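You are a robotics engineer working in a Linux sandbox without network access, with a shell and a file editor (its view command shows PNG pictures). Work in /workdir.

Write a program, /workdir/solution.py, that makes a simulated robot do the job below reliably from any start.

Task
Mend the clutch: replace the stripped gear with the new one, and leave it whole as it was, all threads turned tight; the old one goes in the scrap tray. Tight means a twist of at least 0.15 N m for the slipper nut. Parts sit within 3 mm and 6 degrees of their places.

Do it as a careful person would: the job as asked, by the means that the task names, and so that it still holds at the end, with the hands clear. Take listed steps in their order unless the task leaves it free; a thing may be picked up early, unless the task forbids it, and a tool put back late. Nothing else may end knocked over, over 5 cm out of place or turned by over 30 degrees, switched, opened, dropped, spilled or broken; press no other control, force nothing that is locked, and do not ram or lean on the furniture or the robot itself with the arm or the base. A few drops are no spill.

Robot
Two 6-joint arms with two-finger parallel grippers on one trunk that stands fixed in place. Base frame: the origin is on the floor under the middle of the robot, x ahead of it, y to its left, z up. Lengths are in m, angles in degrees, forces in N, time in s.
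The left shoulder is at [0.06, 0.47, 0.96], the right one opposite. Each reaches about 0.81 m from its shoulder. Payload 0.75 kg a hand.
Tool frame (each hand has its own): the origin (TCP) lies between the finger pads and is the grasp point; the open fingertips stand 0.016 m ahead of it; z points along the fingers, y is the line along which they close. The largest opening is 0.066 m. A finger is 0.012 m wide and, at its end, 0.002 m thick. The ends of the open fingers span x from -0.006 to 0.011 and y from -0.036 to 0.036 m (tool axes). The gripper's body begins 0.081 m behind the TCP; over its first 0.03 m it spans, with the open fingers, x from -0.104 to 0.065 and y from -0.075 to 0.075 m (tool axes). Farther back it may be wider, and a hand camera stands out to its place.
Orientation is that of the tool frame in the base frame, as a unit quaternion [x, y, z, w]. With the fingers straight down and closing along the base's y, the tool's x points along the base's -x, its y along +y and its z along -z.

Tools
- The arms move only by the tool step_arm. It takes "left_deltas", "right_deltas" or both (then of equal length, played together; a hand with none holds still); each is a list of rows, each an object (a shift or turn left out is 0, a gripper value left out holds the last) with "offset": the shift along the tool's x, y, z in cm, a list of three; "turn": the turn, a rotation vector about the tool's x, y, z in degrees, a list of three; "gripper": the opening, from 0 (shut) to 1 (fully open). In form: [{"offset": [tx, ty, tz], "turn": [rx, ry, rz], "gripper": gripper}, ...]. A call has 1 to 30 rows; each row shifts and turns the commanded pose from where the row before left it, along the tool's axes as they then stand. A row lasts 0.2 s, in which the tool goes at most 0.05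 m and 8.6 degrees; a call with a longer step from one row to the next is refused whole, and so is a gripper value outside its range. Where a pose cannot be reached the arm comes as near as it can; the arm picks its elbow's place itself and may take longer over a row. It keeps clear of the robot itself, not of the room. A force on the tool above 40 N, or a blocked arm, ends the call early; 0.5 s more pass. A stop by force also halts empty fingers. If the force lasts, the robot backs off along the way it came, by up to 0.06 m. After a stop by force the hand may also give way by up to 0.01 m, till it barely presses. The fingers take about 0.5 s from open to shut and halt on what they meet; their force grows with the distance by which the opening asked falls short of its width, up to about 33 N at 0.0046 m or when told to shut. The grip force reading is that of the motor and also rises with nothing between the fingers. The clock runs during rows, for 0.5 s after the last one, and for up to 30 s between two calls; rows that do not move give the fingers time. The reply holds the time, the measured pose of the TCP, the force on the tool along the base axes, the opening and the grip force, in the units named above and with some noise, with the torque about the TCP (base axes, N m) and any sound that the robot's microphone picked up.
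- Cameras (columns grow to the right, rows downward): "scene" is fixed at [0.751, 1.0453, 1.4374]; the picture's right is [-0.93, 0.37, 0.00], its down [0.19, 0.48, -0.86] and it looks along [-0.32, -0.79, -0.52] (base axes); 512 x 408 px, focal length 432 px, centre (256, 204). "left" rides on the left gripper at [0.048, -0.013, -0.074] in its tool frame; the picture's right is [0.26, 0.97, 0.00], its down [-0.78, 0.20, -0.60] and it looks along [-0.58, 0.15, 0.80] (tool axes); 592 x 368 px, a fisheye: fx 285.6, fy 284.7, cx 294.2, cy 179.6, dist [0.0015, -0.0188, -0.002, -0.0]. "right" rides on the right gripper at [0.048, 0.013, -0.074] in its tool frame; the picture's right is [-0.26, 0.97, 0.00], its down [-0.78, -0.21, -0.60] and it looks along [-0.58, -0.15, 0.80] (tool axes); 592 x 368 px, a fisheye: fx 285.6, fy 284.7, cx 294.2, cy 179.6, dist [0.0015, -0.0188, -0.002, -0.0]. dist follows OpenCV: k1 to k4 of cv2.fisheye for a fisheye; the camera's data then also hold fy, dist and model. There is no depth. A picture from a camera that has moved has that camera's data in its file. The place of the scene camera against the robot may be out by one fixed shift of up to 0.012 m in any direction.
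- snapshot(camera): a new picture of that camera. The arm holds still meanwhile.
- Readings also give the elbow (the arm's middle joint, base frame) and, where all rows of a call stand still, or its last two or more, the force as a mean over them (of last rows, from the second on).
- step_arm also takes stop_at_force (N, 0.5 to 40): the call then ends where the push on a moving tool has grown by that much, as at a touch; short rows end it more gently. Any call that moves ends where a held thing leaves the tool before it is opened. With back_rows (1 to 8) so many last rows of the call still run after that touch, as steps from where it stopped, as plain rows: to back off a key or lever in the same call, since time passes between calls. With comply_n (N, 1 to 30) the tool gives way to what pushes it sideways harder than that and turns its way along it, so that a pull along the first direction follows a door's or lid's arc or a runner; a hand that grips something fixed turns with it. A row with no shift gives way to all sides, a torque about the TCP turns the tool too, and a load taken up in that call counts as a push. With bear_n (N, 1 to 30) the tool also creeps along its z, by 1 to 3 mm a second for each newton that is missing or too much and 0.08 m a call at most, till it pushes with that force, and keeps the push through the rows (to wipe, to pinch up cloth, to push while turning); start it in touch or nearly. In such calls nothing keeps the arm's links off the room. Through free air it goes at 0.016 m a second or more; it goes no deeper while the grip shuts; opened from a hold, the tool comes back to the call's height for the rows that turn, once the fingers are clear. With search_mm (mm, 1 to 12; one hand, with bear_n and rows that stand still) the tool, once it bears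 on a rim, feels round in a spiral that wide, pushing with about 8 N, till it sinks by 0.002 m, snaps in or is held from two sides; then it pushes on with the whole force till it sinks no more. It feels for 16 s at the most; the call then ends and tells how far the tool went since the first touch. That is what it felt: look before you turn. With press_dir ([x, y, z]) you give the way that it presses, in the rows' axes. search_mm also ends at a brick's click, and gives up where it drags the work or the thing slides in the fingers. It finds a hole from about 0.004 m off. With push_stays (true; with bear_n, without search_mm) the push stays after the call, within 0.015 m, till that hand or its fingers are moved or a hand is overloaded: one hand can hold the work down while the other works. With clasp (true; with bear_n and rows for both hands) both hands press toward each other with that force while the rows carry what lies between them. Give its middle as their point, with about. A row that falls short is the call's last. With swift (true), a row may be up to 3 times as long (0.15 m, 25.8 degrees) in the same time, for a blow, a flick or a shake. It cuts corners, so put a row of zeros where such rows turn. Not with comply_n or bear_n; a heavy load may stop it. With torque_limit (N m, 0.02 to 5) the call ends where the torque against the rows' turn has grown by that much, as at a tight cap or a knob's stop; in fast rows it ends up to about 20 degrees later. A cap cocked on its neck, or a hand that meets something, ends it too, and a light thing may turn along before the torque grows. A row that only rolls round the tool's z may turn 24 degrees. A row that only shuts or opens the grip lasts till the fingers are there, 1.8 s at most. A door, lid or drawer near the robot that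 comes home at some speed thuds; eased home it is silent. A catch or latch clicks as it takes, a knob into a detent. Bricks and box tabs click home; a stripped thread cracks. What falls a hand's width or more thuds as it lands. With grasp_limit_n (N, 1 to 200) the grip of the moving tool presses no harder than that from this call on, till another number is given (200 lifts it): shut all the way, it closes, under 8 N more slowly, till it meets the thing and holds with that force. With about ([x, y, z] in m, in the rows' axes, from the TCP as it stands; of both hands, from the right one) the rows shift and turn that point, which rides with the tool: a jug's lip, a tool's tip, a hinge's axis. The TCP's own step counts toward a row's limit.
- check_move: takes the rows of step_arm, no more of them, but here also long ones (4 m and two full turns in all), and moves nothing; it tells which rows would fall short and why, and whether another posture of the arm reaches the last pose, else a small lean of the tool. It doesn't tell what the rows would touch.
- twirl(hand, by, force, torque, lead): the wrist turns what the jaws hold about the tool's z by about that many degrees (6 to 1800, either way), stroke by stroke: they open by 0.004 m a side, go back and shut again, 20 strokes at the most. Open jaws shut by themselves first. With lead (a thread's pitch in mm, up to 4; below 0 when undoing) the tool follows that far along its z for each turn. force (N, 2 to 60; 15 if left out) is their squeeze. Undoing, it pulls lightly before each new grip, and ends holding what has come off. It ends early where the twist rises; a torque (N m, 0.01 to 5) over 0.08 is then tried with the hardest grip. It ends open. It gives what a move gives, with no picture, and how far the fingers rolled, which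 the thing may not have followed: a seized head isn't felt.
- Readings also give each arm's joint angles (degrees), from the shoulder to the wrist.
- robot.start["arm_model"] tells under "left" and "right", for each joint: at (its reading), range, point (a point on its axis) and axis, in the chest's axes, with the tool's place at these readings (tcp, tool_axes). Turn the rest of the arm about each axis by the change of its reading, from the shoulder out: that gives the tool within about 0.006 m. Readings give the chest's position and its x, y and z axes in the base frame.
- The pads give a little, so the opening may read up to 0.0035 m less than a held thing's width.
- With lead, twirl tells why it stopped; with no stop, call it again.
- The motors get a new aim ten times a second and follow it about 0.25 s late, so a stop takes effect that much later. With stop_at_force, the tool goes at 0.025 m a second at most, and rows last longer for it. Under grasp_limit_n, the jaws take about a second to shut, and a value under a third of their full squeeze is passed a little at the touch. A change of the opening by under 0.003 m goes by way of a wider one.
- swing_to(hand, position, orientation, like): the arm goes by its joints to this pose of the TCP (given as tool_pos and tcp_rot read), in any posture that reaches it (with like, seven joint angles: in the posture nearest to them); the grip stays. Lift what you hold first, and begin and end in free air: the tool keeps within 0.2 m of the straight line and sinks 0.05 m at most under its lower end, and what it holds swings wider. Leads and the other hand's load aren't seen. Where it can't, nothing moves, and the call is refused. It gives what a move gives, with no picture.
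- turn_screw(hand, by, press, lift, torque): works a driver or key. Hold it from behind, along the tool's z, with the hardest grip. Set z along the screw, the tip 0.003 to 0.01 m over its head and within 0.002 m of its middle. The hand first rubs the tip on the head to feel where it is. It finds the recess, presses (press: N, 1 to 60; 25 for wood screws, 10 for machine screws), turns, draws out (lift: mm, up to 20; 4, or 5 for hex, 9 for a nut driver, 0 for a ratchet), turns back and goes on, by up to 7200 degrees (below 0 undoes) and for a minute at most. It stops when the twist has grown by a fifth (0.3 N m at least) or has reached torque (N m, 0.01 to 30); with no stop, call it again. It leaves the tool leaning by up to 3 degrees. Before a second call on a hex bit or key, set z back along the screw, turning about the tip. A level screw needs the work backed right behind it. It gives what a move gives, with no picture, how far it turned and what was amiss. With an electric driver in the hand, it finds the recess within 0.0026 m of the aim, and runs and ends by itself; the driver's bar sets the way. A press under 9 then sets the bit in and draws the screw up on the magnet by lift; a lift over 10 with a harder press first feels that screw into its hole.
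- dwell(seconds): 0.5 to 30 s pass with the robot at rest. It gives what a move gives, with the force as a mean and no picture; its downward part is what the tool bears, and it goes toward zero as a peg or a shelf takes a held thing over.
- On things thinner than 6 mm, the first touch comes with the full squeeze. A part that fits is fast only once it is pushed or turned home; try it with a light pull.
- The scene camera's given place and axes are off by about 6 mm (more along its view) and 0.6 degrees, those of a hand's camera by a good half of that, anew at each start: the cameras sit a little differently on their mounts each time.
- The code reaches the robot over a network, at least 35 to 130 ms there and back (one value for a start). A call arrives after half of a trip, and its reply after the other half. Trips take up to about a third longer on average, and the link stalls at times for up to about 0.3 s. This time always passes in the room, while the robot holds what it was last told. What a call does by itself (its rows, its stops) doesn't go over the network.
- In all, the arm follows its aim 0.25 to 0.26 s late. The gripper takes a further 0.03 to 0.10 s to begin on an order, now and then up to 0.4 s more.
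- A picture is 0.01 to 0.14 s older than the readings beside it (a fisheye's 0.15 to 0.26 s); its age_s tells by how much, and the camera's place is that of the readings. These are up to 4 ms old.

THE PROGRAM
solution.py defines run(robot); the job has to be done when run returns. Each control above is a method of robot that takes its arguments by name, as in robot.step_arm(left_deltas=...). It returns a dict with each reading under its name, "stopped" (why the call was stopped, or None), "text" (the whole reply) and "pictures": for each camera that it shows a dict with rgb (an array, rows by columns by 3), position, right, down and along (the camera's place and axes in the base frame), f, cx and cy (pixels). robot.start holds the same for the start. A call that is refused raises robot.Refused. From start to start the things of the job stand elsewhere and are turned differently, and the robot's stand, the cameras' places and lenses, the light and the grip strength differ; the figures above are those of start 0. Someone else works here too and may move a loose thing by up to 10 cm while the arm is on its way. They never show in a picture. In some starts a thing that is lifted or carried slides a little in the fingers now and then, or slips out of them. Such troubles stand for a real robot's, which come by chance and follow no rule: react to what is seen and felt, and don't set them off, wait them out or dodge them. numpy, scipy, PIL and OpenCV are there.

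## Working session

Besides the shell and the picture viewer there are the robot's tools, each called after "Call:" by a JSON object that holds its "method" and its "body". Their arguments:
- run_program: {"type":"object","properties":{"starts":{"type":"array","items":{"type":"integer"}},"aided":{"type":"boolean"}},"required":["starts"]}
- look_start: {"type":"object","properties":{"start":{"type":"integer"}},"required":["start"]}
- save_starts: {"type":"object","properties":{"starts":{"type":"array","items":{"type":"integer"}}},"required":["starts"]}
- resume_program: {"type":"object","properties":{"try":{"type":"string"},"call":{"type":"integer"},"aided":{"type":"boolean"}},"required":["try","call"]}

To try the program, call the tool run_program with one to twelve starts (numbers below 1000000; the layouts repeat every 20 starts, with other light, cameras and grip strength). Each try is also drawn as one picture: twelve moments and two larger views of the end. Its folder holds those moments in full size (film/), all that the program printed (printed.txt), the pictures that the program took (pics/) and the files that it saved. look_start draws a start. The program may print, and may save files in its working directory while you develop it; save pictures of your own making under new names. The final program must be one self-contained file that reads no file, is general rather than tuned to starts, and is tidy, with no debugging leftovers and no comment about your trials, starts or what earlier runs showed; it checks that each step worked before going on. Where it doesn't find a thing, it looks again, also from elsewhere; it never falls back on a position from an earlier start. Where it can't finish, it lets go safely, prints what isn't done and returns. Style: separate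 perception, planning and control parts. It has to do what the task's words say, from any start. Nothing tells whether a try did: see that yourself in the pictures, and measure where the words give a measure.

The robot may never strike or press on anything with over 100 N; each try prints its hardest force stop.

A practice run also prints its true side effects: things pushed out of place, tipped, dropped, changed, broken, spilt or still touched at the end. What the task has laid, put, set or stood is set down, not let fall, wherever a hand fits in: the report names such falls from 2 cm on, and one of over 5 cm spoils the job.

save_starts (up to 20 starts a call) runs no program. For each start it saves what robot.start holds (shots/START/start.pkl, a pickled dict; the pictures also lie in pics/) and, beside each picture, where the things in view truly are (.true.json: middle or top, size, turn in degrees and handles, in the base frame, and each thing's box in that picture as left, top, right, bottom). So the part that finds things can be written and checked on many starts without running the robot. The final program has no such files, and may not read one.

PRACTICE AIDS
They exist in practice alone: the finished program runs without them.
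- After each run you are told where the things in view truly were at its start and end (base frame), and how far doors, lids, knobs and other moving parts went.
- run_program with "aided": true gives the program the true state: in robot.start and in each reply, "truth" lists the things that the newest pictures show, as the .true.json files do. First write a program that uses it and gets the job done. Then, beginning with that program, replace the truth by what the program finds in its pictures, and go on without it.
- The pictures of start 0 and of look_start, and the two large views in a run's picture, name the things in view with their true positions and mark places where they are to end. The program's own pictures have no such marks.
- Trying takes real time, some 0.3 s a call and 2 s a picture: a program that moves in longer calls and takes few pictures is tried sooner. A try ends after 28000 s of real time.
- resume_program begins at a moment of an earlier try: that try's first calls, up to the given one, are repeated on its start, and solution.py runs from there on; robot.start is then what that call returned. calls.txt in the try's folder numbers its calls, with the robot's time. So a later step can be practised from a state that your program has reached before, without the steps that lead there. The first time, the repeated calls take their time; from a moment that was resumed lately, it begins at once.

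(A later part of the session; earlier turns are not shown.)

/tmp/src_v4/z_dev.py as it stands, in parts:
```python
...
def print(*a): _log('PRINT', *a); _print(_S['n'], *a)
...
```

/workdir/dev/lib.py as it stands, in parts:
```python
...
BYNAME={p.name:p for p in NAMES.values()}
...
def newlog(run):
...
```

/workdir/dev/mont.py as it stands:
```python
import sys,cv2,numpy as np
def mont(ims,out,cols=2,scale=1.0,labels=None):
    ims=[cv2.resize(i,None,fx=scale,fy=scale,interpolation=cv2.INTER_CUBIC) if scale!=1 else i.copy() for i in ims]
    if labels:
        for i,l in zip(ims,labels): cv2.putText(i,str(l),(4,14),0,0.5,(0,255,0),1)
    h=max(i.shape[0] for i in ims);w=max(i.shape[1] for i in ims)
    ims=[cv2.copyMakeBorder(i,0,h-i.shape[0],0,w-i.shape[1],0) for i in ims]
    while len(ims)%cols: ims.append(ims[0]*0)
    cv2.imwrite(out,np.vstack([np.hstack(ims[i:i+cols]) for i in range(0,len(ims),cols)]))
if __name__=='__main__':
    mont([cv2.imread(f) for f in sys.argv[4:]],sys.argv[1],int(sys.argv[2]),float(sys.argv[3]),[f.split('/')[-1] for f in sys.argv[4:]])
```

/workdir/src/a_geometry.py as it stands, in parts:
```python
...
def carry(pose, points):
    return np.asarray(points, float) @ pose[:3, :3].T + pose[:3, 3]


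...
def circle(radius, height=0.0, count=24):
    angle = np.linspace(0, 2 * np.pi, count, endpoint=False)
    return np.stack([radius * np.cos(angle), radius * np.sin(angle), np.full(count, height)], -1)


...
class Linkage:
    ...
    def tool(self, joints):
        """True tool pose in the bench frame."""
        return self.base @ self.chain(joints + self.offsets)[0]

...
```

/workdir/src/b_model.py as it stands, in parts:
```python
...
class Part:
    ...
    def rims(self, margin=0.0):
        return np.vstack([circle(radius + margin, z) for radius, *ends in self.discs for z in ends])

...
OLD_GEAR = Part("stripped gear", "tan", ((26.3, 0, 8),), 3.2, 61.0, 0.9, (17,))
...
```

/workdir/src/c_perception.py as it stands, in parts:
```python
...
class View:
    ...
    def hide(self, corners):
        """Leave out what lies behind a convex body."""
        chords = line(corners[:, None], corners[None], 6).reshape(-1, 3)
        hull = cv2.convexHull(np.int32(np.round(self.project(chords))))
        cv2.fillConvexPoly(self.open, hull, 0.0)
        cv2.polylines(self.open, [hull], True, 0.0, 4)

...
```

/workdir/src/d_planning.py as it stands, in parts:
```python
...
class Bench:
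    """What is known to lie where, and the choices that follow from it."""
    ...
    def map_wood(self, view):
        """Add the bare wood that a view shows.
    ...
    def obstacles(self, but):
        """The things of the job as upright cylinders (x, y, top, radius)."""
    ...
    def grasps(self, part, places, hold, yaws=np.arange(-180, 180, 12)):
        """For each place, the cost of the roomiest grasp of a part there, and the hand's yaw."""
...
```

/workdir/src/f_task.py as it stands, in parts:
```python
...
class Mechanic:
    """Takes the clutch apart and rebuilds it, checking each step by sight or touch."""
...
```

```bash
cd /workdir && cat dev/tr.sh; grep -n -E "bring|PRINT|STOP|TRUTH" runs/022_start99/trace.txt | head -70 | cut -c1-200
```

```text
#!/bin/sh
# tr.sh run from to
awk -v a=$2 -v b=$3 '$1>=a && $1<=b' /workdir/runs/$1/trace.txt | sed -E 's/^ *([0-9]+) +[0-9.]+ /\1 /; s/ +/ /g; s/ -> None//; s/\[ /[/g' | grep -Ev "${4:-XXXX}" | cut -c1-150
18:  33   55.3  > bring  new gear on the shaft
26:  57   87.1       TRUTH v13 new gear [440. 292. 140.] tilt 1
31:  73  103.3        TRUTH v14 new gear [440. 290.   4.] tilt 0
46: 104  144.7      TRUTH v18 slipper nut [418. 160. 110.] tilt 0
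62: 133  186.7      TRUTH v21 slipper nut [418. 160. 112.] tilt 0
73: 159  219.9      TRUTH v23 slipper nut [418. 160. 114.] tilt 0
76: 159  219.9  > bring  slipper nut on the bench
83: 177  245.3       TRUTH v25 slipper nut [365. 273. 141.] tilt 1
88: 190  259.8        TRUTH v26 slipper nut [365. 275.   5.] tilt 0
90: 190  259.8  > bring  spring retainer on the bench
97: 213  286.8       TRUTH v28 spring retainer [530. 207. 138.] tilt 1
102: 225  302.0        TRUTH v29 spring retainer [531. 201.   4.] tilt 0
104: 225  302.0  > bring  spring on the bench
111: 252  333.2       TRUTH v31 slipper spring [501. 261. 144.] tilt 0
116: 269  352.2        TRUTH v32 slipper spring [501. 261.   7.] tilt 0
118: 269  352.2  > bring  pressure plate on the bench
125: 294  381.4       TRUTH v34 pressure plate [377. 334. 147.] tilt 1
130: 316  404.0        TRUTH v35 pressure plate [379. 334.   6.] tilt 0
132: 316  404.0  > bring  stripped gear in the scrap tray
139: 341  434.7       TRUTH v37 stripped gear [253. 103. 139.] tilt 0
142: 343  439.4       TRUTH v38 stripped gear [522. 134. 136.] tilt 0
147: 355  454.1        TRUTH v39 stripped gear [533. 128.   4.] tilt 0
156: 374  476.0       TRUTH v41 stripped gear [533. 112. 138.] tilt 0
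161: 385  489.9        TRUTH v42 stripped gear [534. 113.   4.] tilt 0
170: 410  518.1       TRUTH v44 stripped gear [516. 126. 145.] tilt 1
175: 427  538.6        TRUTH v45 stripped gear [534. 112.   4.] tilt 0
184: 445  558.9       TRUTH v47 stripped gear [516. 124. 140.] tilt 1
189: 460  576.5        TRUTH v48 stripped gear [535. 112.   4.] tilt 0
198: 479  598.3       TRUTH v50 stripped gear [514. 126. 141.] tilt 0
203: 491  612.8        TRUTH v51 stripped gear [534. 112.   4.] tilt 0
212: 515  638.7       TRUTH v53 stripped gear [515. 125. 141.] tilt 0
217: 527  653.6        TRUTH v54 stripped gear [533. 113.   4.] tilt 0
226: 546  674.8       TRUTH v56 stripped gear [514. 126. 138.] tilt 0
231: 559  690.0        TRUTH v57 stripped gear [533. 113.   4.] tilt 0
240: 584  716.1       TRUTH v59 stripped gear [515. 124. 144.] tilt 0
245: 597  731.3        TRUTH v60 stripped gear [533. 112.   4.] tilt 0
247: 597  731.3  PRINT Setback: the stripped gear does not get in the scrap tray.
248: 597  731.3  > bring  stripped gear in the scrap tray
256: 617  753.4       TRUTH v62 stripped gear [517. 124. 140.] tilt 1
261: 641  777.8        TRUTH v63 stripped gear [533. 111.   4.] tilt 0
270: 663  801.6       TRUTH v65 stripped gear [515. 127. 138.] tilt 0
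275: 675  816.3        TRUTH v66 stripped gear [533. 112.   4.] tilt 0
284: 695  839.2       TRUTH v68 stripped gear [514. 128. 135.] tilt 1
289: 709  856.6        TRUTH v69 stripped gear [534. 113.   4.] tilt 0
298: 734  882.9       TRUTH v71 stripped gear [518. 126. 146.] tilt 0
303: 756  905.9        TRUTH v72 stripped gear [533. 112.   4.] tilt 0
312: 784  934.2       TRUTH v74 stripped gear [517. 125. 143.] tilt 1
317: 796  948.6        TRUTH v75 stripped gear [533. 113.   4.] tilt 0
326: 817  971.5       TRUTH v77 stripped gear [517. 127. 146.] tilt 1
331: 835  991.6        TRUTH v78 stripped gear [533. 112.   4.] tilt 0
340: 862 1020.0       TRUTH v80 stripped gear [515. 125. 142.] tilt 0
345: 876 1036.8        TRUTH v81 stripped gear [533. 113.   4.] tilt 0
354: 901 1063.8       TRUTH v83 stripped gear [517. 127. 142.] tilt 1
359: 919 1083.0        TRUTH v84 stripped gear [533. 112.   4.] tilt 0
361: 919 1083.0  PRINT Setback: the stripped gear does not get in the scrap tray.
362: 919 1083.0  > bring  stripped gear in the scrap tray
370: 944 1109.4       TRUTH v86 stripped gear [517. 125. 148.] tilt 1
375: 957 1125.1        TRUTH v87 stripped gear [532. 114.   4.] tilt 0
384: 977 1146.8       TRUTH v89 stripped gear [518. 123. 149.] tilt 1
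389: 994 1165.5        TRUTH v90 stripped gear [532. 114.   4.] tilt 0
398:1017 1189.7       TRUTH v92 stripped gear [517. 125. 136.] tilt 0
403:1033 1207.8        TRUTH v93 stripped gear [533. 112.   4.] tilt 0
412:1060 1236.5       TRUTH v95 stripped gear [515. 127. 144.] tilt 0
417:1080 1257.9        TRUTH v96 stripped gear [533. 113.   4.] tilt 0
426:1099 1278.3       TRUTH v98 stripped gear [516. 123. 146.] tilt 1
431:1118 1298.4        TRUTH v99 stripped gear [534. 111.   4.] tilt 0
440:1142 1323.7       TRUTH v101 stripped gear [516. 127. 144.] tilt 0
445:1158 1341.0        TRUTH v102 stripped gear [533. 112.   4.] tilt 0
454:1187 1370.2       TRUTH v104 stripped gear [518. 125. 148.] tilt 1
459:1207 1390.8        TRUTH v105 stripped gear [533. 112.   4.] tilt 0
```

```bash
cd /workdir && cat src/a_geometry.py src/b_model.py; cat dev/lib.py dev/t_plan.py
```

```text
"""Replace the stripped gear of a slipper clutch.

The hand camera and the arm are calibrated against the gearbox; then the nut is
unscrewed, the stack is laid out on the bench, the gears are exchanged and the
stack is rebuilt and tightened.

Lengths are in mm and angles in degrees.  A pose is a 4x4 matrix.  The bench
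frame is the robot's base frame with z counted from the bench top.
"""
from collections import namedtuple
from dataclasses import dataclass
from functools import partial
from itertools import cycle, islice

import cv2
import numpy as np
from scipy.optimize import least_squares
from scipy.spatial.transform import Rotation


class Mishap(Exception):
    """A step did not work out; the message tells what was seen or felt."""


# ======================================================================
# Geometry
# ======================================================================


def twist(values):
    """Pose from a shift (first three values) and a rotation vector."""
    pose = np.eye(4)
    pose[:3, :3] = cv2.Rodrigues(np.radians(np.asarray(values[3:], float)))[0]
    pose[:3, 3] = values[:3]
    return pose


def untwist(pose):
    turned = Rotation.from_matrix(pose[:3, :3]).as_rotvec(degrees=True)
    return np.concatenate([pose[:3, 3], turned])


def shift(x=0.0, y=0.0, z=0.0):
    return twist((x, y, z, 0, 0, 0))


def turn(x=0.0, y=0.0, z=0.0):
    return twist((0, 0, 0, x, y, z))


def frame(origin, axes):
    """Pose from an origin and three roughly orthonormal axes."""
    pose = shift(*origin)
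    pose[:3, :3] = Rotation.from_matrix(np.transpose(axes)).as_matrix()
    return pose


def inverse(pose):
    return np.linalg.inv(pose)


def carry(pose, points):
    return np.asarray(points, float) @ pose[:3, :3].T + pose[:3, 3]


def length(vectors):
    return np.linalg.norm(vectors, axis=-1)


def unit(vectors):
    return vectors / np.maximum(length(vectors), 1e-9)[..., None]


def bearing(vector):
    return np.degrees(np.arctan2(vector[1], vector[0]))


def wrapped(angle):
    return (angle + 180) % 360 - 180


def tilt(pose):
    """Angle between a pose's z and the vertical."""
    return np.degrees(np.arccos(np.clip(pose[2, 2], -1, 1)))


def heading(pose):
    return bearing(pose[:, 0])


def attitude(pose):
    return shift(*-pose[:3, 3]) @ pose


def levelled(pose):
    """The pose stood upright on the bench."""
    return shift(*pose[:2, 3]) @ turn(z=heading(pose))


def downward(yaw=0.0, lean=0.0):
    """Tool pointing down, its camera facing `yaw` and its tips leaning that way."""
    return turn(z=yaw) @ turn(y=180 - lean)


def circle(radius, height=0.0, count=24):
    angle = np.linspace(0, 2 * np.pi, count, endpoint=False)
    return np.stack([radius * np.cos(angle), radius * np.sin(angle), np.full(count, height)], -1)


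def line(first, last, count):
    return np.linspace(np.asarray(first, float), np.asarray(last, float), count)


def grid(half, step, height=0.0):
    """Square grid of points in a level plane, indexed [y, x]."""
    ticks = np.arange(-round(half / step), round(half / step) + 1) * step
    x, y = np.meshgrid(ticks, ticks)
    return np.stack([x, y, np.full(x.shape, float(height))], -1)


class Linkage:
    """Kinematics of one arm, with the corrections that calibration finds."""

    def __init__(self, start, side):
        model = start["arm_model"][side]
        chest = frame(1000 * np.asarray(start["chest position"]), start["chest axes"])
        self.side = side
        self.used = length(np.asarray(model["axis"], float)) > 0.5
        self.home = np.asarray(model["at"], float)[self.used]
        self.limits = np.asarray(model["range"], float)[self.used]
        self.pivots = carry(chest, 1000 * np.asarray(model["point"])[self.used])
        self.axes = unit(np.asarray(model["axis"], float)[self.used]) @ chest[:3, :3].T
        self.home_tool = chest @ frame(1000 * np.asarray(model["tcp"]), model["tool_axes"])
        picture = start["pictures"][side]
        eye = frame(1000 * np.asarray(picture["position"]),
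                    [picture["right"], picture["down"], picture["along"]])
        self.given_mount = inverse(self.chain(self.read(start))[0]) @ eye
        self.mount = self.given_mount
        self.offsets = np.zeros(6)
        self.base = shift(z=-USUAL_BENCH_HEIGHT)
        self.calibrated = False

    def correct(self, offsets, mount, displacement):
        self.offsets, self.mount, self.base = offsets, mount, displacement @ self.base
        self.calibrated = True

    def chain(self, joints):
        """Uncorrected tool pose in the base frame, and its Jacobian."""
        pose, pivots, axes = np.eye(4), [], []
        for pivot, axis, angle in zip(self.pivots, self.axes, joints - self.home):
            pivots.append(carry(pose, pivot))
            axes.append(pose[:3, :3] @ axis)
            link = turn(*(axis * angle))
            link[:3, 3] = pivot - link[:3, :3] @ pivot
            pose = pose @ link
        pose = pose @ self.home_tool
        sweep = np.radians(np.cross(axes, pose[:3, 3] - pivots))
        return pose, np.hstack([sweep, axes]).T

    @staticmethod
    def gap(goal, pose):
        return np.concatenate([goal[:3, 3] - pose[:3, 3], untwist(goal @ inverse(pose))[3:]])

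    def told(self, reply):
        """Tool pose as the robot reports it."""
        axes = Rotation.from_quat(reply[self.side + "_tcp_rot"]).as_matrix().T
        return frame(1000 * np.asarray(reply[self.side + "_tool_pos"]), axes)

    def read(self, reply):
        """Joint readings, sharpened by the more finely rounded tool pose."""
        joints = np.asarray(reply[self.side + "_joint angles"], float)[self.used]
        pose, jacobian = self.chain(joints)
        gap = self.gap(self.told(reply), pose)
        return joints + np.linalg.solve(jacobian.T @ jacobian + np.eye(6), jacobian.T @ gap)

    def tool(self, joints):
        """True tool pose in the bench frame."""
        return self.base @ self.chain(joints + self.offsets)[0]

    def solve(self, goal, joints):
        """Joints, near the given ones, that bring the uncorrected chain to a pose."""
        for _ in range(60):
            pose, jacobian = self.chain(joints)
            gap = self.gap(goal, pose)
            if np.abs(gap).max() < 0.005:
                return wrapped(joints)
            step = np.linalg.solve(jacobian.T @ jacobian + 1e-3 * np.eye(6), jacobian.T @ gap)
            joints = joints + step * min(1.0, 20 / np.abs(step).max())
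        raise Mishap(f"a pose is beyond the {self.side} arm's reach")

    def joints_for(self, tool, near):
        """Joint readings at which the tool truly has the given pose, as far as their ranges allow."""
        joints = self.solve(inverse(self.base) @ tool, near + self.offsets) - self.offsets
        return np.clip(joints, self.limits[:, 0] + 2, self.limits[:, 1] - 2)

    def outward(self, points):
        """Level vectors from the shoulder to points."""
        return points[..., :2] - carry(self.base, self.pivots[1])[:2]

    def stretch(self, tool, moves=0.0):
        """The share of the arm's full length that a tool pose takes, when shifted by each of the moves."""
        wrist = carry(tool, (0, 0, -length(self.home_tool[:3, 3] - self.pivots[4]))) + moves
        full = length(self.pivots[2] - self.pivots[1]) + length(self.pivots[4] - self.pivots[2])
        return length(wrist - carry(self.base, self.pivots[1])) / full

    def drawn_in(self, tool):
        """The pose itself or, if that is too far away, one nearer to the shoulder."""
        inward = shift(*(-3 * unit(self.outward(tool[:3, 3]))))
        for _ in range(200):
            if self.stretch(tool) < 0.98:
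                break
            tool = inward @ tool
        return tool


# ======================================================================
# What the things look like
# ======================================================================

USUAL_BENCH_HEIGHT = 850.0      # where the search begins; the true height is measured


@dataclass(frozen=True)
class Part:
    """A round part of the clutch; its frame lies in the middle of its underside."""
    name: str
    colour: str
    discs: tuple        # (radius, bottom, top) of each cylinder, from below
    bore: float         # radius
    seat: float         # height of the underside when the clutch is whole
    teeth: float = 0.0  # how far teeth or knurls stand out of the mean radius
    topples: tuple = (90,)  # tilts at which it may come to rest after a fall

    @property
    def radius(self):
        return self.discs[0][0]

    @property
    def height(self):
        return self.discs[-1][2]

    @property
    def width(self):
        return 2 * self.radius

    @property
    def grip_height(self):
        """Parts are held low, so that the shaft's tip steers them without tilting them."""
        return 0.3 * (self.discs[0][2] - 1.5)

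    def rims(self, margin=0.0):
        return np.vstack([circle(radius + margin, z) for radius, *ends in self.discs for z in ends])

    def stance(self, pose):
        """The same attitude, but with the origin on the ground that the part would rest on, below its middle."""
        middle = carry(pose, (0, 0, self.discs[0][2] / 2))
        return shift(*middle[:2], carry(pose, self.rims())[:, 2].min()) @ attitude(pose)

    def pose(self, stance):
        return shift(*(stance - self.stance(stance))[:3, 3]) @ stance


OLD_GEAR = Part("stripped gear", "tan", ((26.3, 0, 8),), 3.2, 61.0, 0.9, (17,))
NEW_GEAR = Part("new gear", "white", ((26.3, 0, 8),), 3.2, 61.0, 0.9, (17,))
PLATE = Part("pressure plate", "blue", ((17.6, 0, 3), (8.0, 3, 12)), 3.3, 69.0, 0.0, (25, 137, 180))
SPRING = Part("spring", "red", ((7.0, 0, 14),), 4.5, 81.0)
RETAINER = Part("spring retainer", "black", ((8.6, 0, 8),), 4.0, 95.0)
NUT = Part("slipper nut", "brass", ((12.3, 0, 10),), 3.2, 103.0, 0.5)
CLAMPING_PARTS = (PLATE, SPRING, RETAINER, NUT)

TRAY_HALF, TRAY_RIM, TRAY_FLOOR = 50.0, 20.0, 4.0
TRAY_CORNERS = carry(turn(z=45), circle(TRAY_HALF * np.sqrt(2), TRAY_RIM, 4))

# Gearbox frame: origin on the bench under the shaft, x toward the pinion.
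SHAFT_TOP, SHAFT_RADIUS = 113.0, 3.0
BASE_CORNERS = np.array([(-42, -62, 12), (62, -62, 12), (62, 62, 12), (-42, 62, 12)], float)
SCREWS = np.array([(-30, -50, 15.3), (50, -50, 15.3), (50, 50, 15.3), (-30, 50, 15.3),
                   (-14, 36, 49.3), (0, 36, 49.3), (35, -12.5, 52.2), (35, 12.5, 52.2)])
MOTOR_PLATE = (circle(17, 50) + (35, 0, 0))[np.arange(-7, 8)]
HOUSING = np.vstack([line((-24, 28, z), (10, 28, z), 6) for z in (30, 46)])
GEARBOX_DISCS = np.array([      # x, y, z and radius of level discs that fill its bulk
    (0, 0, 47, 22), (18, 0, 49, 22), (32, 0, 49, 23), (35, 0, 30, 16), (35, 0, 69, 10),
    (35, 0, 61, 10), (-6, 22, 46, 24), (-6, 22, 28, 24), (0, 0, 28, 20), (0, 0, 61, 18)], float)

# Tool frame, with y counted outward from a finger's inner face.
WIDEST = 66.0
FINGERTIP = np.array([3.0, 0.0, 16.0])
FINGER_OUTLINE = np.array([(13.15, 13.3, -10), (7.95, 2.25, 15.8), (7.95, 0, 15.8),
                           (-1.75, 0, 16), (-14.65, 3.5, -20)])
FINGER_ROOT = np.array([(19, 27, -40), (24, 38, -62), (-27, 7, -55), (-34, 30, -75), (0, 30, -75)], float)
HAND_BODY = np.vstack([line((x, -half, z), (x, half, z), half // 8 + 1) for x, half, z in (
    (68, 30, -74), (50, 30, -70), (35, 75, -81), (0, 75, -81), (-35, 75, -81), (-75, 30, -100), (-115, 30, -100))])
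WRIST = circle(50, -210, 8)
import sys,glob,pickle,types,os
os.environ['OMP_NUM_THREADS']='1'
sys.path.insert(0,'/workdir/dev')
from mont import mont
S=types.ModuleType('S');sys.modules['S']=S
for f in sorted(glob.glob('/workdir/src/[a-y]*.py')): exec(compile(open(f).read(),f,'exec'),S.__dict__)
from S import *
np.set_printoptions(precision=2,suppress=True,linewidth=200)
def oldlog(run,start=None):
    L=pickle.load(open(f'/workdir/runs/{run}/log.pkl','rb'))
    st=pickle.load(open('/workdir/shots/%s/start.pkl'%run.split('start')[1],'rb'))
    K=Linkage(st,'left');V=[]
    for tag,cam,snap,last in L:
        if cam!='left' or 'left' not in snap.get('pictures',{}): continue
        v=View(snap['pictures']['left'],K,K.read(last),1000*last['left_opening']);v.tag=tag;v.truth={t['name']:t for t in snap.get('truth',[])};V.append(v)
    return K,V
def draw(v,centre,size=200,z=3,pts=(),marks=None,gamma=1):
    c=np.round(centre)-size//2
    M=np.float32([[z,0,-c[0]*z+(z-1)/2],[0,z,-c[1]*z+(z-1)/2]])
    im=np.uint8(np.clip(cv2.warpAffine(255*(v.rgb[...,::-1]/255)**gamma*(0.8+0.2*v.open[...,None]),M,(size*z,size*z),flags=cv2.INTER_CUBIC),0,255)).copy()
    f=lambda p:tuple(np.int32(np.round((M[:,:2]@p+M[:,2])*8)))
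    if marks is not None:
        for p in marks.pixels: cv2.circle(im,f(p),10,(255,0,255),-1,cv2.LINE_AA,3)
    for p in (v.project(pts) if len(pts) else ()): cv2.circle(im,f(p),7,(0,255,0),-1,cv2.LINE_AA,3)
    return im
NAMES={'stripped gear':OLD_GEAR,'new gear':NEW_GEAR,'pressure plate':PLATE,'slipper spring':SPRING,'spring retainer':RETAINER,'slipper nut':NUT}
BYNAME={p.name:p for p in NAMES.values()}
import copy
def newlog(run):
    d=sorted(glob.glob(f'/workdir/runs/{run}'.rstrip('/')+'*'),key=len)[0]
    L=pickle.load(open(d+'/log.pkl','rb'))
    L['K']={s:Linkage(L['start'],s) for s in('left','right')}
    def view(i,final=False):
        r=L['views'][i];K=copy.copy(L['K'][r['side']])
        K.offsets,K.mount,K.base=L['cal'][r['side']] if final else r['cal']
        pic=dict(r['pic']);pic['rgb']=cv2.imdecode(pic['rgb'],1)
        v=View(pic,K,r['joints'],r['opening']);v.r=r;v.index=i
        v.truth={t['name']:t for t in (r['truth'] or []) if t.get('tilt') is not None}
        return v
    L['view']=view;L['dir']=d
    return L
def label(im,t):
    cv2.putText(im,t,(4,16),cv2.FONT_HERSHEY_SIMPLEX,0.5,(0,0,0),3);cv2.putText(im,t,(4,16),cv2.FONT_HERSHEY_SIMPLEX,0.5,(255,255,255),1);return im
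def truepos(L,i):
    """last known true centres (program frame) and whether listed in view i"""
    if 'sh' not in L:
        L['sh']=next(np.array(t['centre'])*1000*(1,1,0)+(0,0,850) for v in L['views'] for t in v['truth'] or [] if t['name']=='stripped gear')
        L['G']=levelled(next(v['gearbox'] for v in L['views'] if v['gearbox'] is not None))
    out={}
    for j in sorted(range(len(L['views'])),key=lambda j:-abs(j-i+0.1)-1000*(j>i)):
        for t in L['views'][j]['truth'] or []:
            if t['name'] in NAMES and 'centre' in t: out[NAMES[t['name']]]=(carry(L['G'],np.array(t['centre'])*1000-L['sh']),j==i)
    return out
import sys;sys.path.insert(0,'/workdir/dev')
from lib import *
import time
ims=[]
for run in sys.argv[1:]:
    L=newlog(run)
    class R: start=L['start']
    m=Mechanic(R);K=m.arms['left'].linkage;K.offsets,K.mount,K.base=L['cal']['left']
    idx=[i for i,r in enumerate(L['views']) if r['where'].startswith('survey')];G=L['views'][idx[-1]]['gearbox']
    m.bench=b=Bench(G,K,m.arms['right'].linkage);t=time.time()
    for i in idx: m.take_stock(L['view'](i,True))
    rel=lambda p:None if p is None else np.round(p[:2]-G[:2,3]).astype(int)
    print(run,G[:2,3].round(),'tray',rel(b.tray[:3,3]),'new',rel(b.loose[NEW_GEAR][:3,3]),'%.1fs'%(time.time()-t))
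    im=cv2.resize(np.uint8(np.dstack([(b.headroom<0)*150,(b.room>0)*100,(b.votes>0)*120])),None,fx=3,fy=3,interpolation=0)
    px=lambda p:tuple(np.int32((p[:2]-b.cells[0,0,:2])/5*3))
    for o in b.obstacles(None): cv2.circle(im,px(o),int(o[3]*.6),(255,255,255),1)
    for n,(p,goal) in enumerate([(NEW_GEAR,SHAFT)]+[(p,BENCH) for p in CLAMPING_PARTS[::-1]]+[(OLD_GEAR,TRAY),(NEW_GEAR,SHAFT)]):
        for k in range(4):
            if b.has(p,goal):break
            t=time.time();h,s=b.next_leg(p,goal)
            if n==0 and s is None: break
            b.stack.remove(p) if p in b.stack else b.loose.pop(p)
            if s is None: b.stack.append(p);continue
            c,y=b.grasps(p,s[None],h);b.loose[p]=shift(*s);cv2.circle(im,px(s),int(p.radius*.6),(0,255,0),-1)
            cv2.polylines(im,[cv2.convexHull(np.int32([px(q) for q in carry(b.grasp(p,s,h),HAND_BODY)]))],True,(0,255,0))
            print('  %s %s%d %s y%d c%.0f'%(p.colour,h.linkage.side[0],h.lean,rel(s),y[0],c[0]),end='')
    print(' %.1fs'%(time.time()-t));ims.append(im[60:540,210:480])
mont(ims,'/tmp/m.png',6,.9)
```

```bash
cd /workdir && dev/tr.sh 022_start99 316 430; cat > dev/t_leg.py <<'E'
import sys;sys.path.insert(0,'/workdir/dev')
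from lib import *
L=newlog(sys.argv[1]);N=int(sys.argv[2])
class R: start=L['start']
m=Mechanic(R)
for s in m.arms:
    K=m.arms[s].linkage;K.offsets,K.mount,K.base=L['cal'][s]
r=L['views'][N]
idx=[i for i,r in enumerate(L['views']) if r['where'].startswith('survey')];G=L['views'][idx[-1]]['gearbox']
m.bench=b=Bench(G,m.arms['left'].linkage,m.arms['right'].linkage)
for i in range(1,N+1):
    q=L['views'][i]
    if q['stack'] is not None:
        b.stack=[BYNAME[n] for n in q['stack']];b.loose={BYNAME[n]:p for n,p in q['loose'].items()};b.tray=q['tray']
    if q['where'].startswith('survey') or q['where'].endswith('set_down') or q['where'].endswith('search'):
        v=L['view'](i,True)
        if q['held']: v.hide(carry(v.tool@q['in_hand'],BYNAME[q['held']].rims(2.0)))
        b.map_wood(v)
print('tray',b.tray[:3,3],'G',G[:3,3],{p.name:s[:2,3] for p,s in b.loose.items()})
place=carry(b.tray,(0,0,4))
for h in b.holds: print(h.linkage.side,h.lean,b.grasps(OLD_GEAR,place[None],h),b.grasps(OLD_GEAR,b.loose[OLD_GEAR][None,:3,3],h) if OLD_GEAR in b.loose else '')
im=cv2.resize(np.uint8(np.dstack([(b.headroom<0)*150,(b.room>0)*100,(b.votes>0)*120])),None,fx=4,fy=4,interpolation=0)
px=lambda p:tuple(np.int32((p[:2]-b.cells[0,0,:2])/5*4))
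for o in b.obstacles(None): cv2.circle(im,px(o),int(o[3]*.8),(255,255,255),1)
cv2.imwrite('/tmp/m.png',im)
E
python3 dev/t_leg.py 022_start99 43; ls runs/022_start99 runs/022_start99/film
```

```text
316 TRUTH v35 pressure plate [379. 334. 6.] tilt 0
316 confirm pressure plate -> True [1] [375.41 326.15 -0. ]
316 > bring stripped gear in the scrap tray
316 > take_from_shaft stripped gear in the scrap tray
321 track_gearbox v36 -> True [0] [410.88 151.32 0.1 0.03 -0. -0.45] [410.87 151.25 113.1 ]
321 is_on_shaft v36 stripped gear -> True [0] [0.97 0.8 0.64] [0.06 -0.5 61.03]
324 settle left [411.02 151.18 80.03] 0.60 1.20 [1] [-0.11 -0.28 0.28 0.11 0.11 -0.09]
325 seize stripped gear left/10 [411.02 151.18 80.03] [2] [3.47 0. 18.49 0.02 9.85 -0.09] o=52.8
338 > set_down stripped gear in the scrap tray
341 TRUTH v37 stripped gear [253. 103. 139.] tilt 0
341 held v37 [0.35 0.05 0.1 0.09 0.81] 0.83 o=52.8
341 take_stock v37 [0] tray [460.42 -112.71 -0.05] whi(435,281) bra(359,267) bla(525,190) red(495,252) blu(375,326)
343 TRUTH v38 stripped gear [522. 134. 136.] tilt 0
343 held v38 [0.33 0.08 0.06 -0.02 1.12] 0.85 o=52.8
343 take_stock v38 [0] tray [460.42 -112.71 -0.05] whi(435,281) bra(359,267) bla(525,190) red(495,252) blu(375,326)
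346 settle left [526.14 116.23 24.88] 1.00 [1] [-0.3 0.6 -1.76 0.24 0.14 -0.12]
352 feel left [526.14 116.23 18.88] -> -0.04 [6] [-0.51 1.24 0.15 0.01 -0.05 -0.06]
355 TRUTH v39 stripped gear [533. 128. 4.] tilt 0
355 confirm stripped gear -> True [1] [526.06 116.93 0.01]
355 > take_from_bench stripped gear in the scrap tray
357 confirm stripped gear -> True [1] [525.81 117.07 0. ]
360 settle left [524.48 119.36 23.38] 1.00 [2] [-0.59 0.93 -1.48 0.22 0.02 0.07]
365 feel left [524.48 119.36 17.43] -> 0.89 [5] [-0.45 0.69 0.85 0.22 0.03 0.21]
368 settle left [524.48 119.36 20.27] 0.60 1.20 [3] [0.05 -0.7 -0.57 -0.03 -0.12 0.07]
369 seize stripped gear left/20 [524.48 119.36 20.27] [4] [4.29 0. 18.81 -0.06 20.03 -0.08] o=52.4
370 > set_down stripped gear in the scrap tray
374 TRUTH v41 stripped gear [533. 112. 138.] tilt 0
374 held v41 [-0.28 0.05 -0.03 0.13 0.43] 0.83 o=52.4
374 take_stock v41 [0] tray [460.42 -112.71 -0.05] whi(435,281) bra(359,267) bla(525,190) red(495,252) blu(375,326)
377 settle left [525.34 103.73 25.17] 1.00 [1] [0.77 0.15 0.97 -0.08 -0.24 0.14]
382 feel left [525.34 103.73 19.17] -> 4.27 [5] [-0.05 0.49 4.37 0.1 -0.09 0.03]
385 TRUTH v42 stripped gear [534. 113. 4.] tilt 0
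385 confirm stripped gear -> True [1] [525.99 101.86 0. ]
385 > take_from_bench stripped gear in the scrap tray
387 confirm stripped gear -> True [1] [525.84 101.81 -0.01]
391 settle left [525.89 101.65 22.91] 1.00 [3] [0.65 0.08 1.07 -0.04 -0.05 -0.13]
397 feel left [525.89 101.65 16.96] -> 0.79 [6] [1.1 0.13 0.77 0.01 -0.2 0.35]
404 settle left [525.89 101.65 19.7 ] 0.60 1.20 [7] [-0.33 -0.55 -1.73 -0.08 0. 0.09]
405 seize stripped gear left/10 [525.89 101.65 19.7 ] [8] [4.6 0. 21.53 -0.13 10.03 0.03] o=52.1
406 > set_down stripped gear in the scrap tray
410 TRUTH v44 stripped gear [516. 126. 145.] tilt 1
410 held v44 [1.22 0.34 0.55 0. -0.11] 0.86 o=52.1
410 take_stock v44 [0] tray [460.42 -112.71 -0.05] whi(435,281) bra(359,267) bla(525,190) red(495,252) blu(375,326)
415 settle left [526.33 100.69 28.07] 1.00 [2] [0.14 -0.09 0.43 -0.08 0.14 -0.01]
424 feel left [526.33 100.69 22.07] -> -1.95 [9] [0.63 -0.13 -1.8 -0.08 -0.05 -0. ]
427 TRUTH v45 stripped gear [534. 112. 4.] tilt 0
427 confirm stripped gear -> True [1] [526.4 101.32 0.01]
427 > take_from_bench stripped gear in the scrap tray
429 confirm stripped gear -> True [1] [526.21 101.36 0.01]
tray [ 460.42 -112.71   -0.05] G [411.08 151.44   0.  ] {'new gear': array([435.47, 281.77]), 'slipper nut': array([359.6, 267.3]), 'spring retainer': array([525.15, 190.97]), 'spring': array([495.68, 252.01]), 'pressure plate': array([375.41, 326.15]), 'stripped gear': array([525.99, 101.86])}
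left 0 (array([inf]), array([-180])) (array([inf]), array([-180]))
left 10 (array([inf]), array([-180])) (array([4.35]), array([-72]))
left 20 (array([inf]), array([-180])) (array([7.35]), array([-72]))
left 30 (array([inf]), array([-180])) (array([17.95]), array([-108]))
right 0 (array([205.07]), array([108])) (array([inf]), array([-180]))
right 10 (array([271.84]), array([-12])) (array([inf]), array([-180]))
right 20 (array([145.78]), array([-12])) (array([inf]), array([-180]))
right 30 (array([101.73]), array([-12])) (array([inf]), array([-180]))
runs/022_start99:
calls.txt
film
film.png
log.pkl
pics
printed.txt
solution.py
trace.txt

runs/022_start99/film:
00_0s.png
01_81s.png
02_167s.png
03_316s.png
04_603s.png
05_825s.png
06_1016s.png
07_1387s.png
08_1892s.png
09_2330s.png
10_2721s.png
11_3058s.png
```

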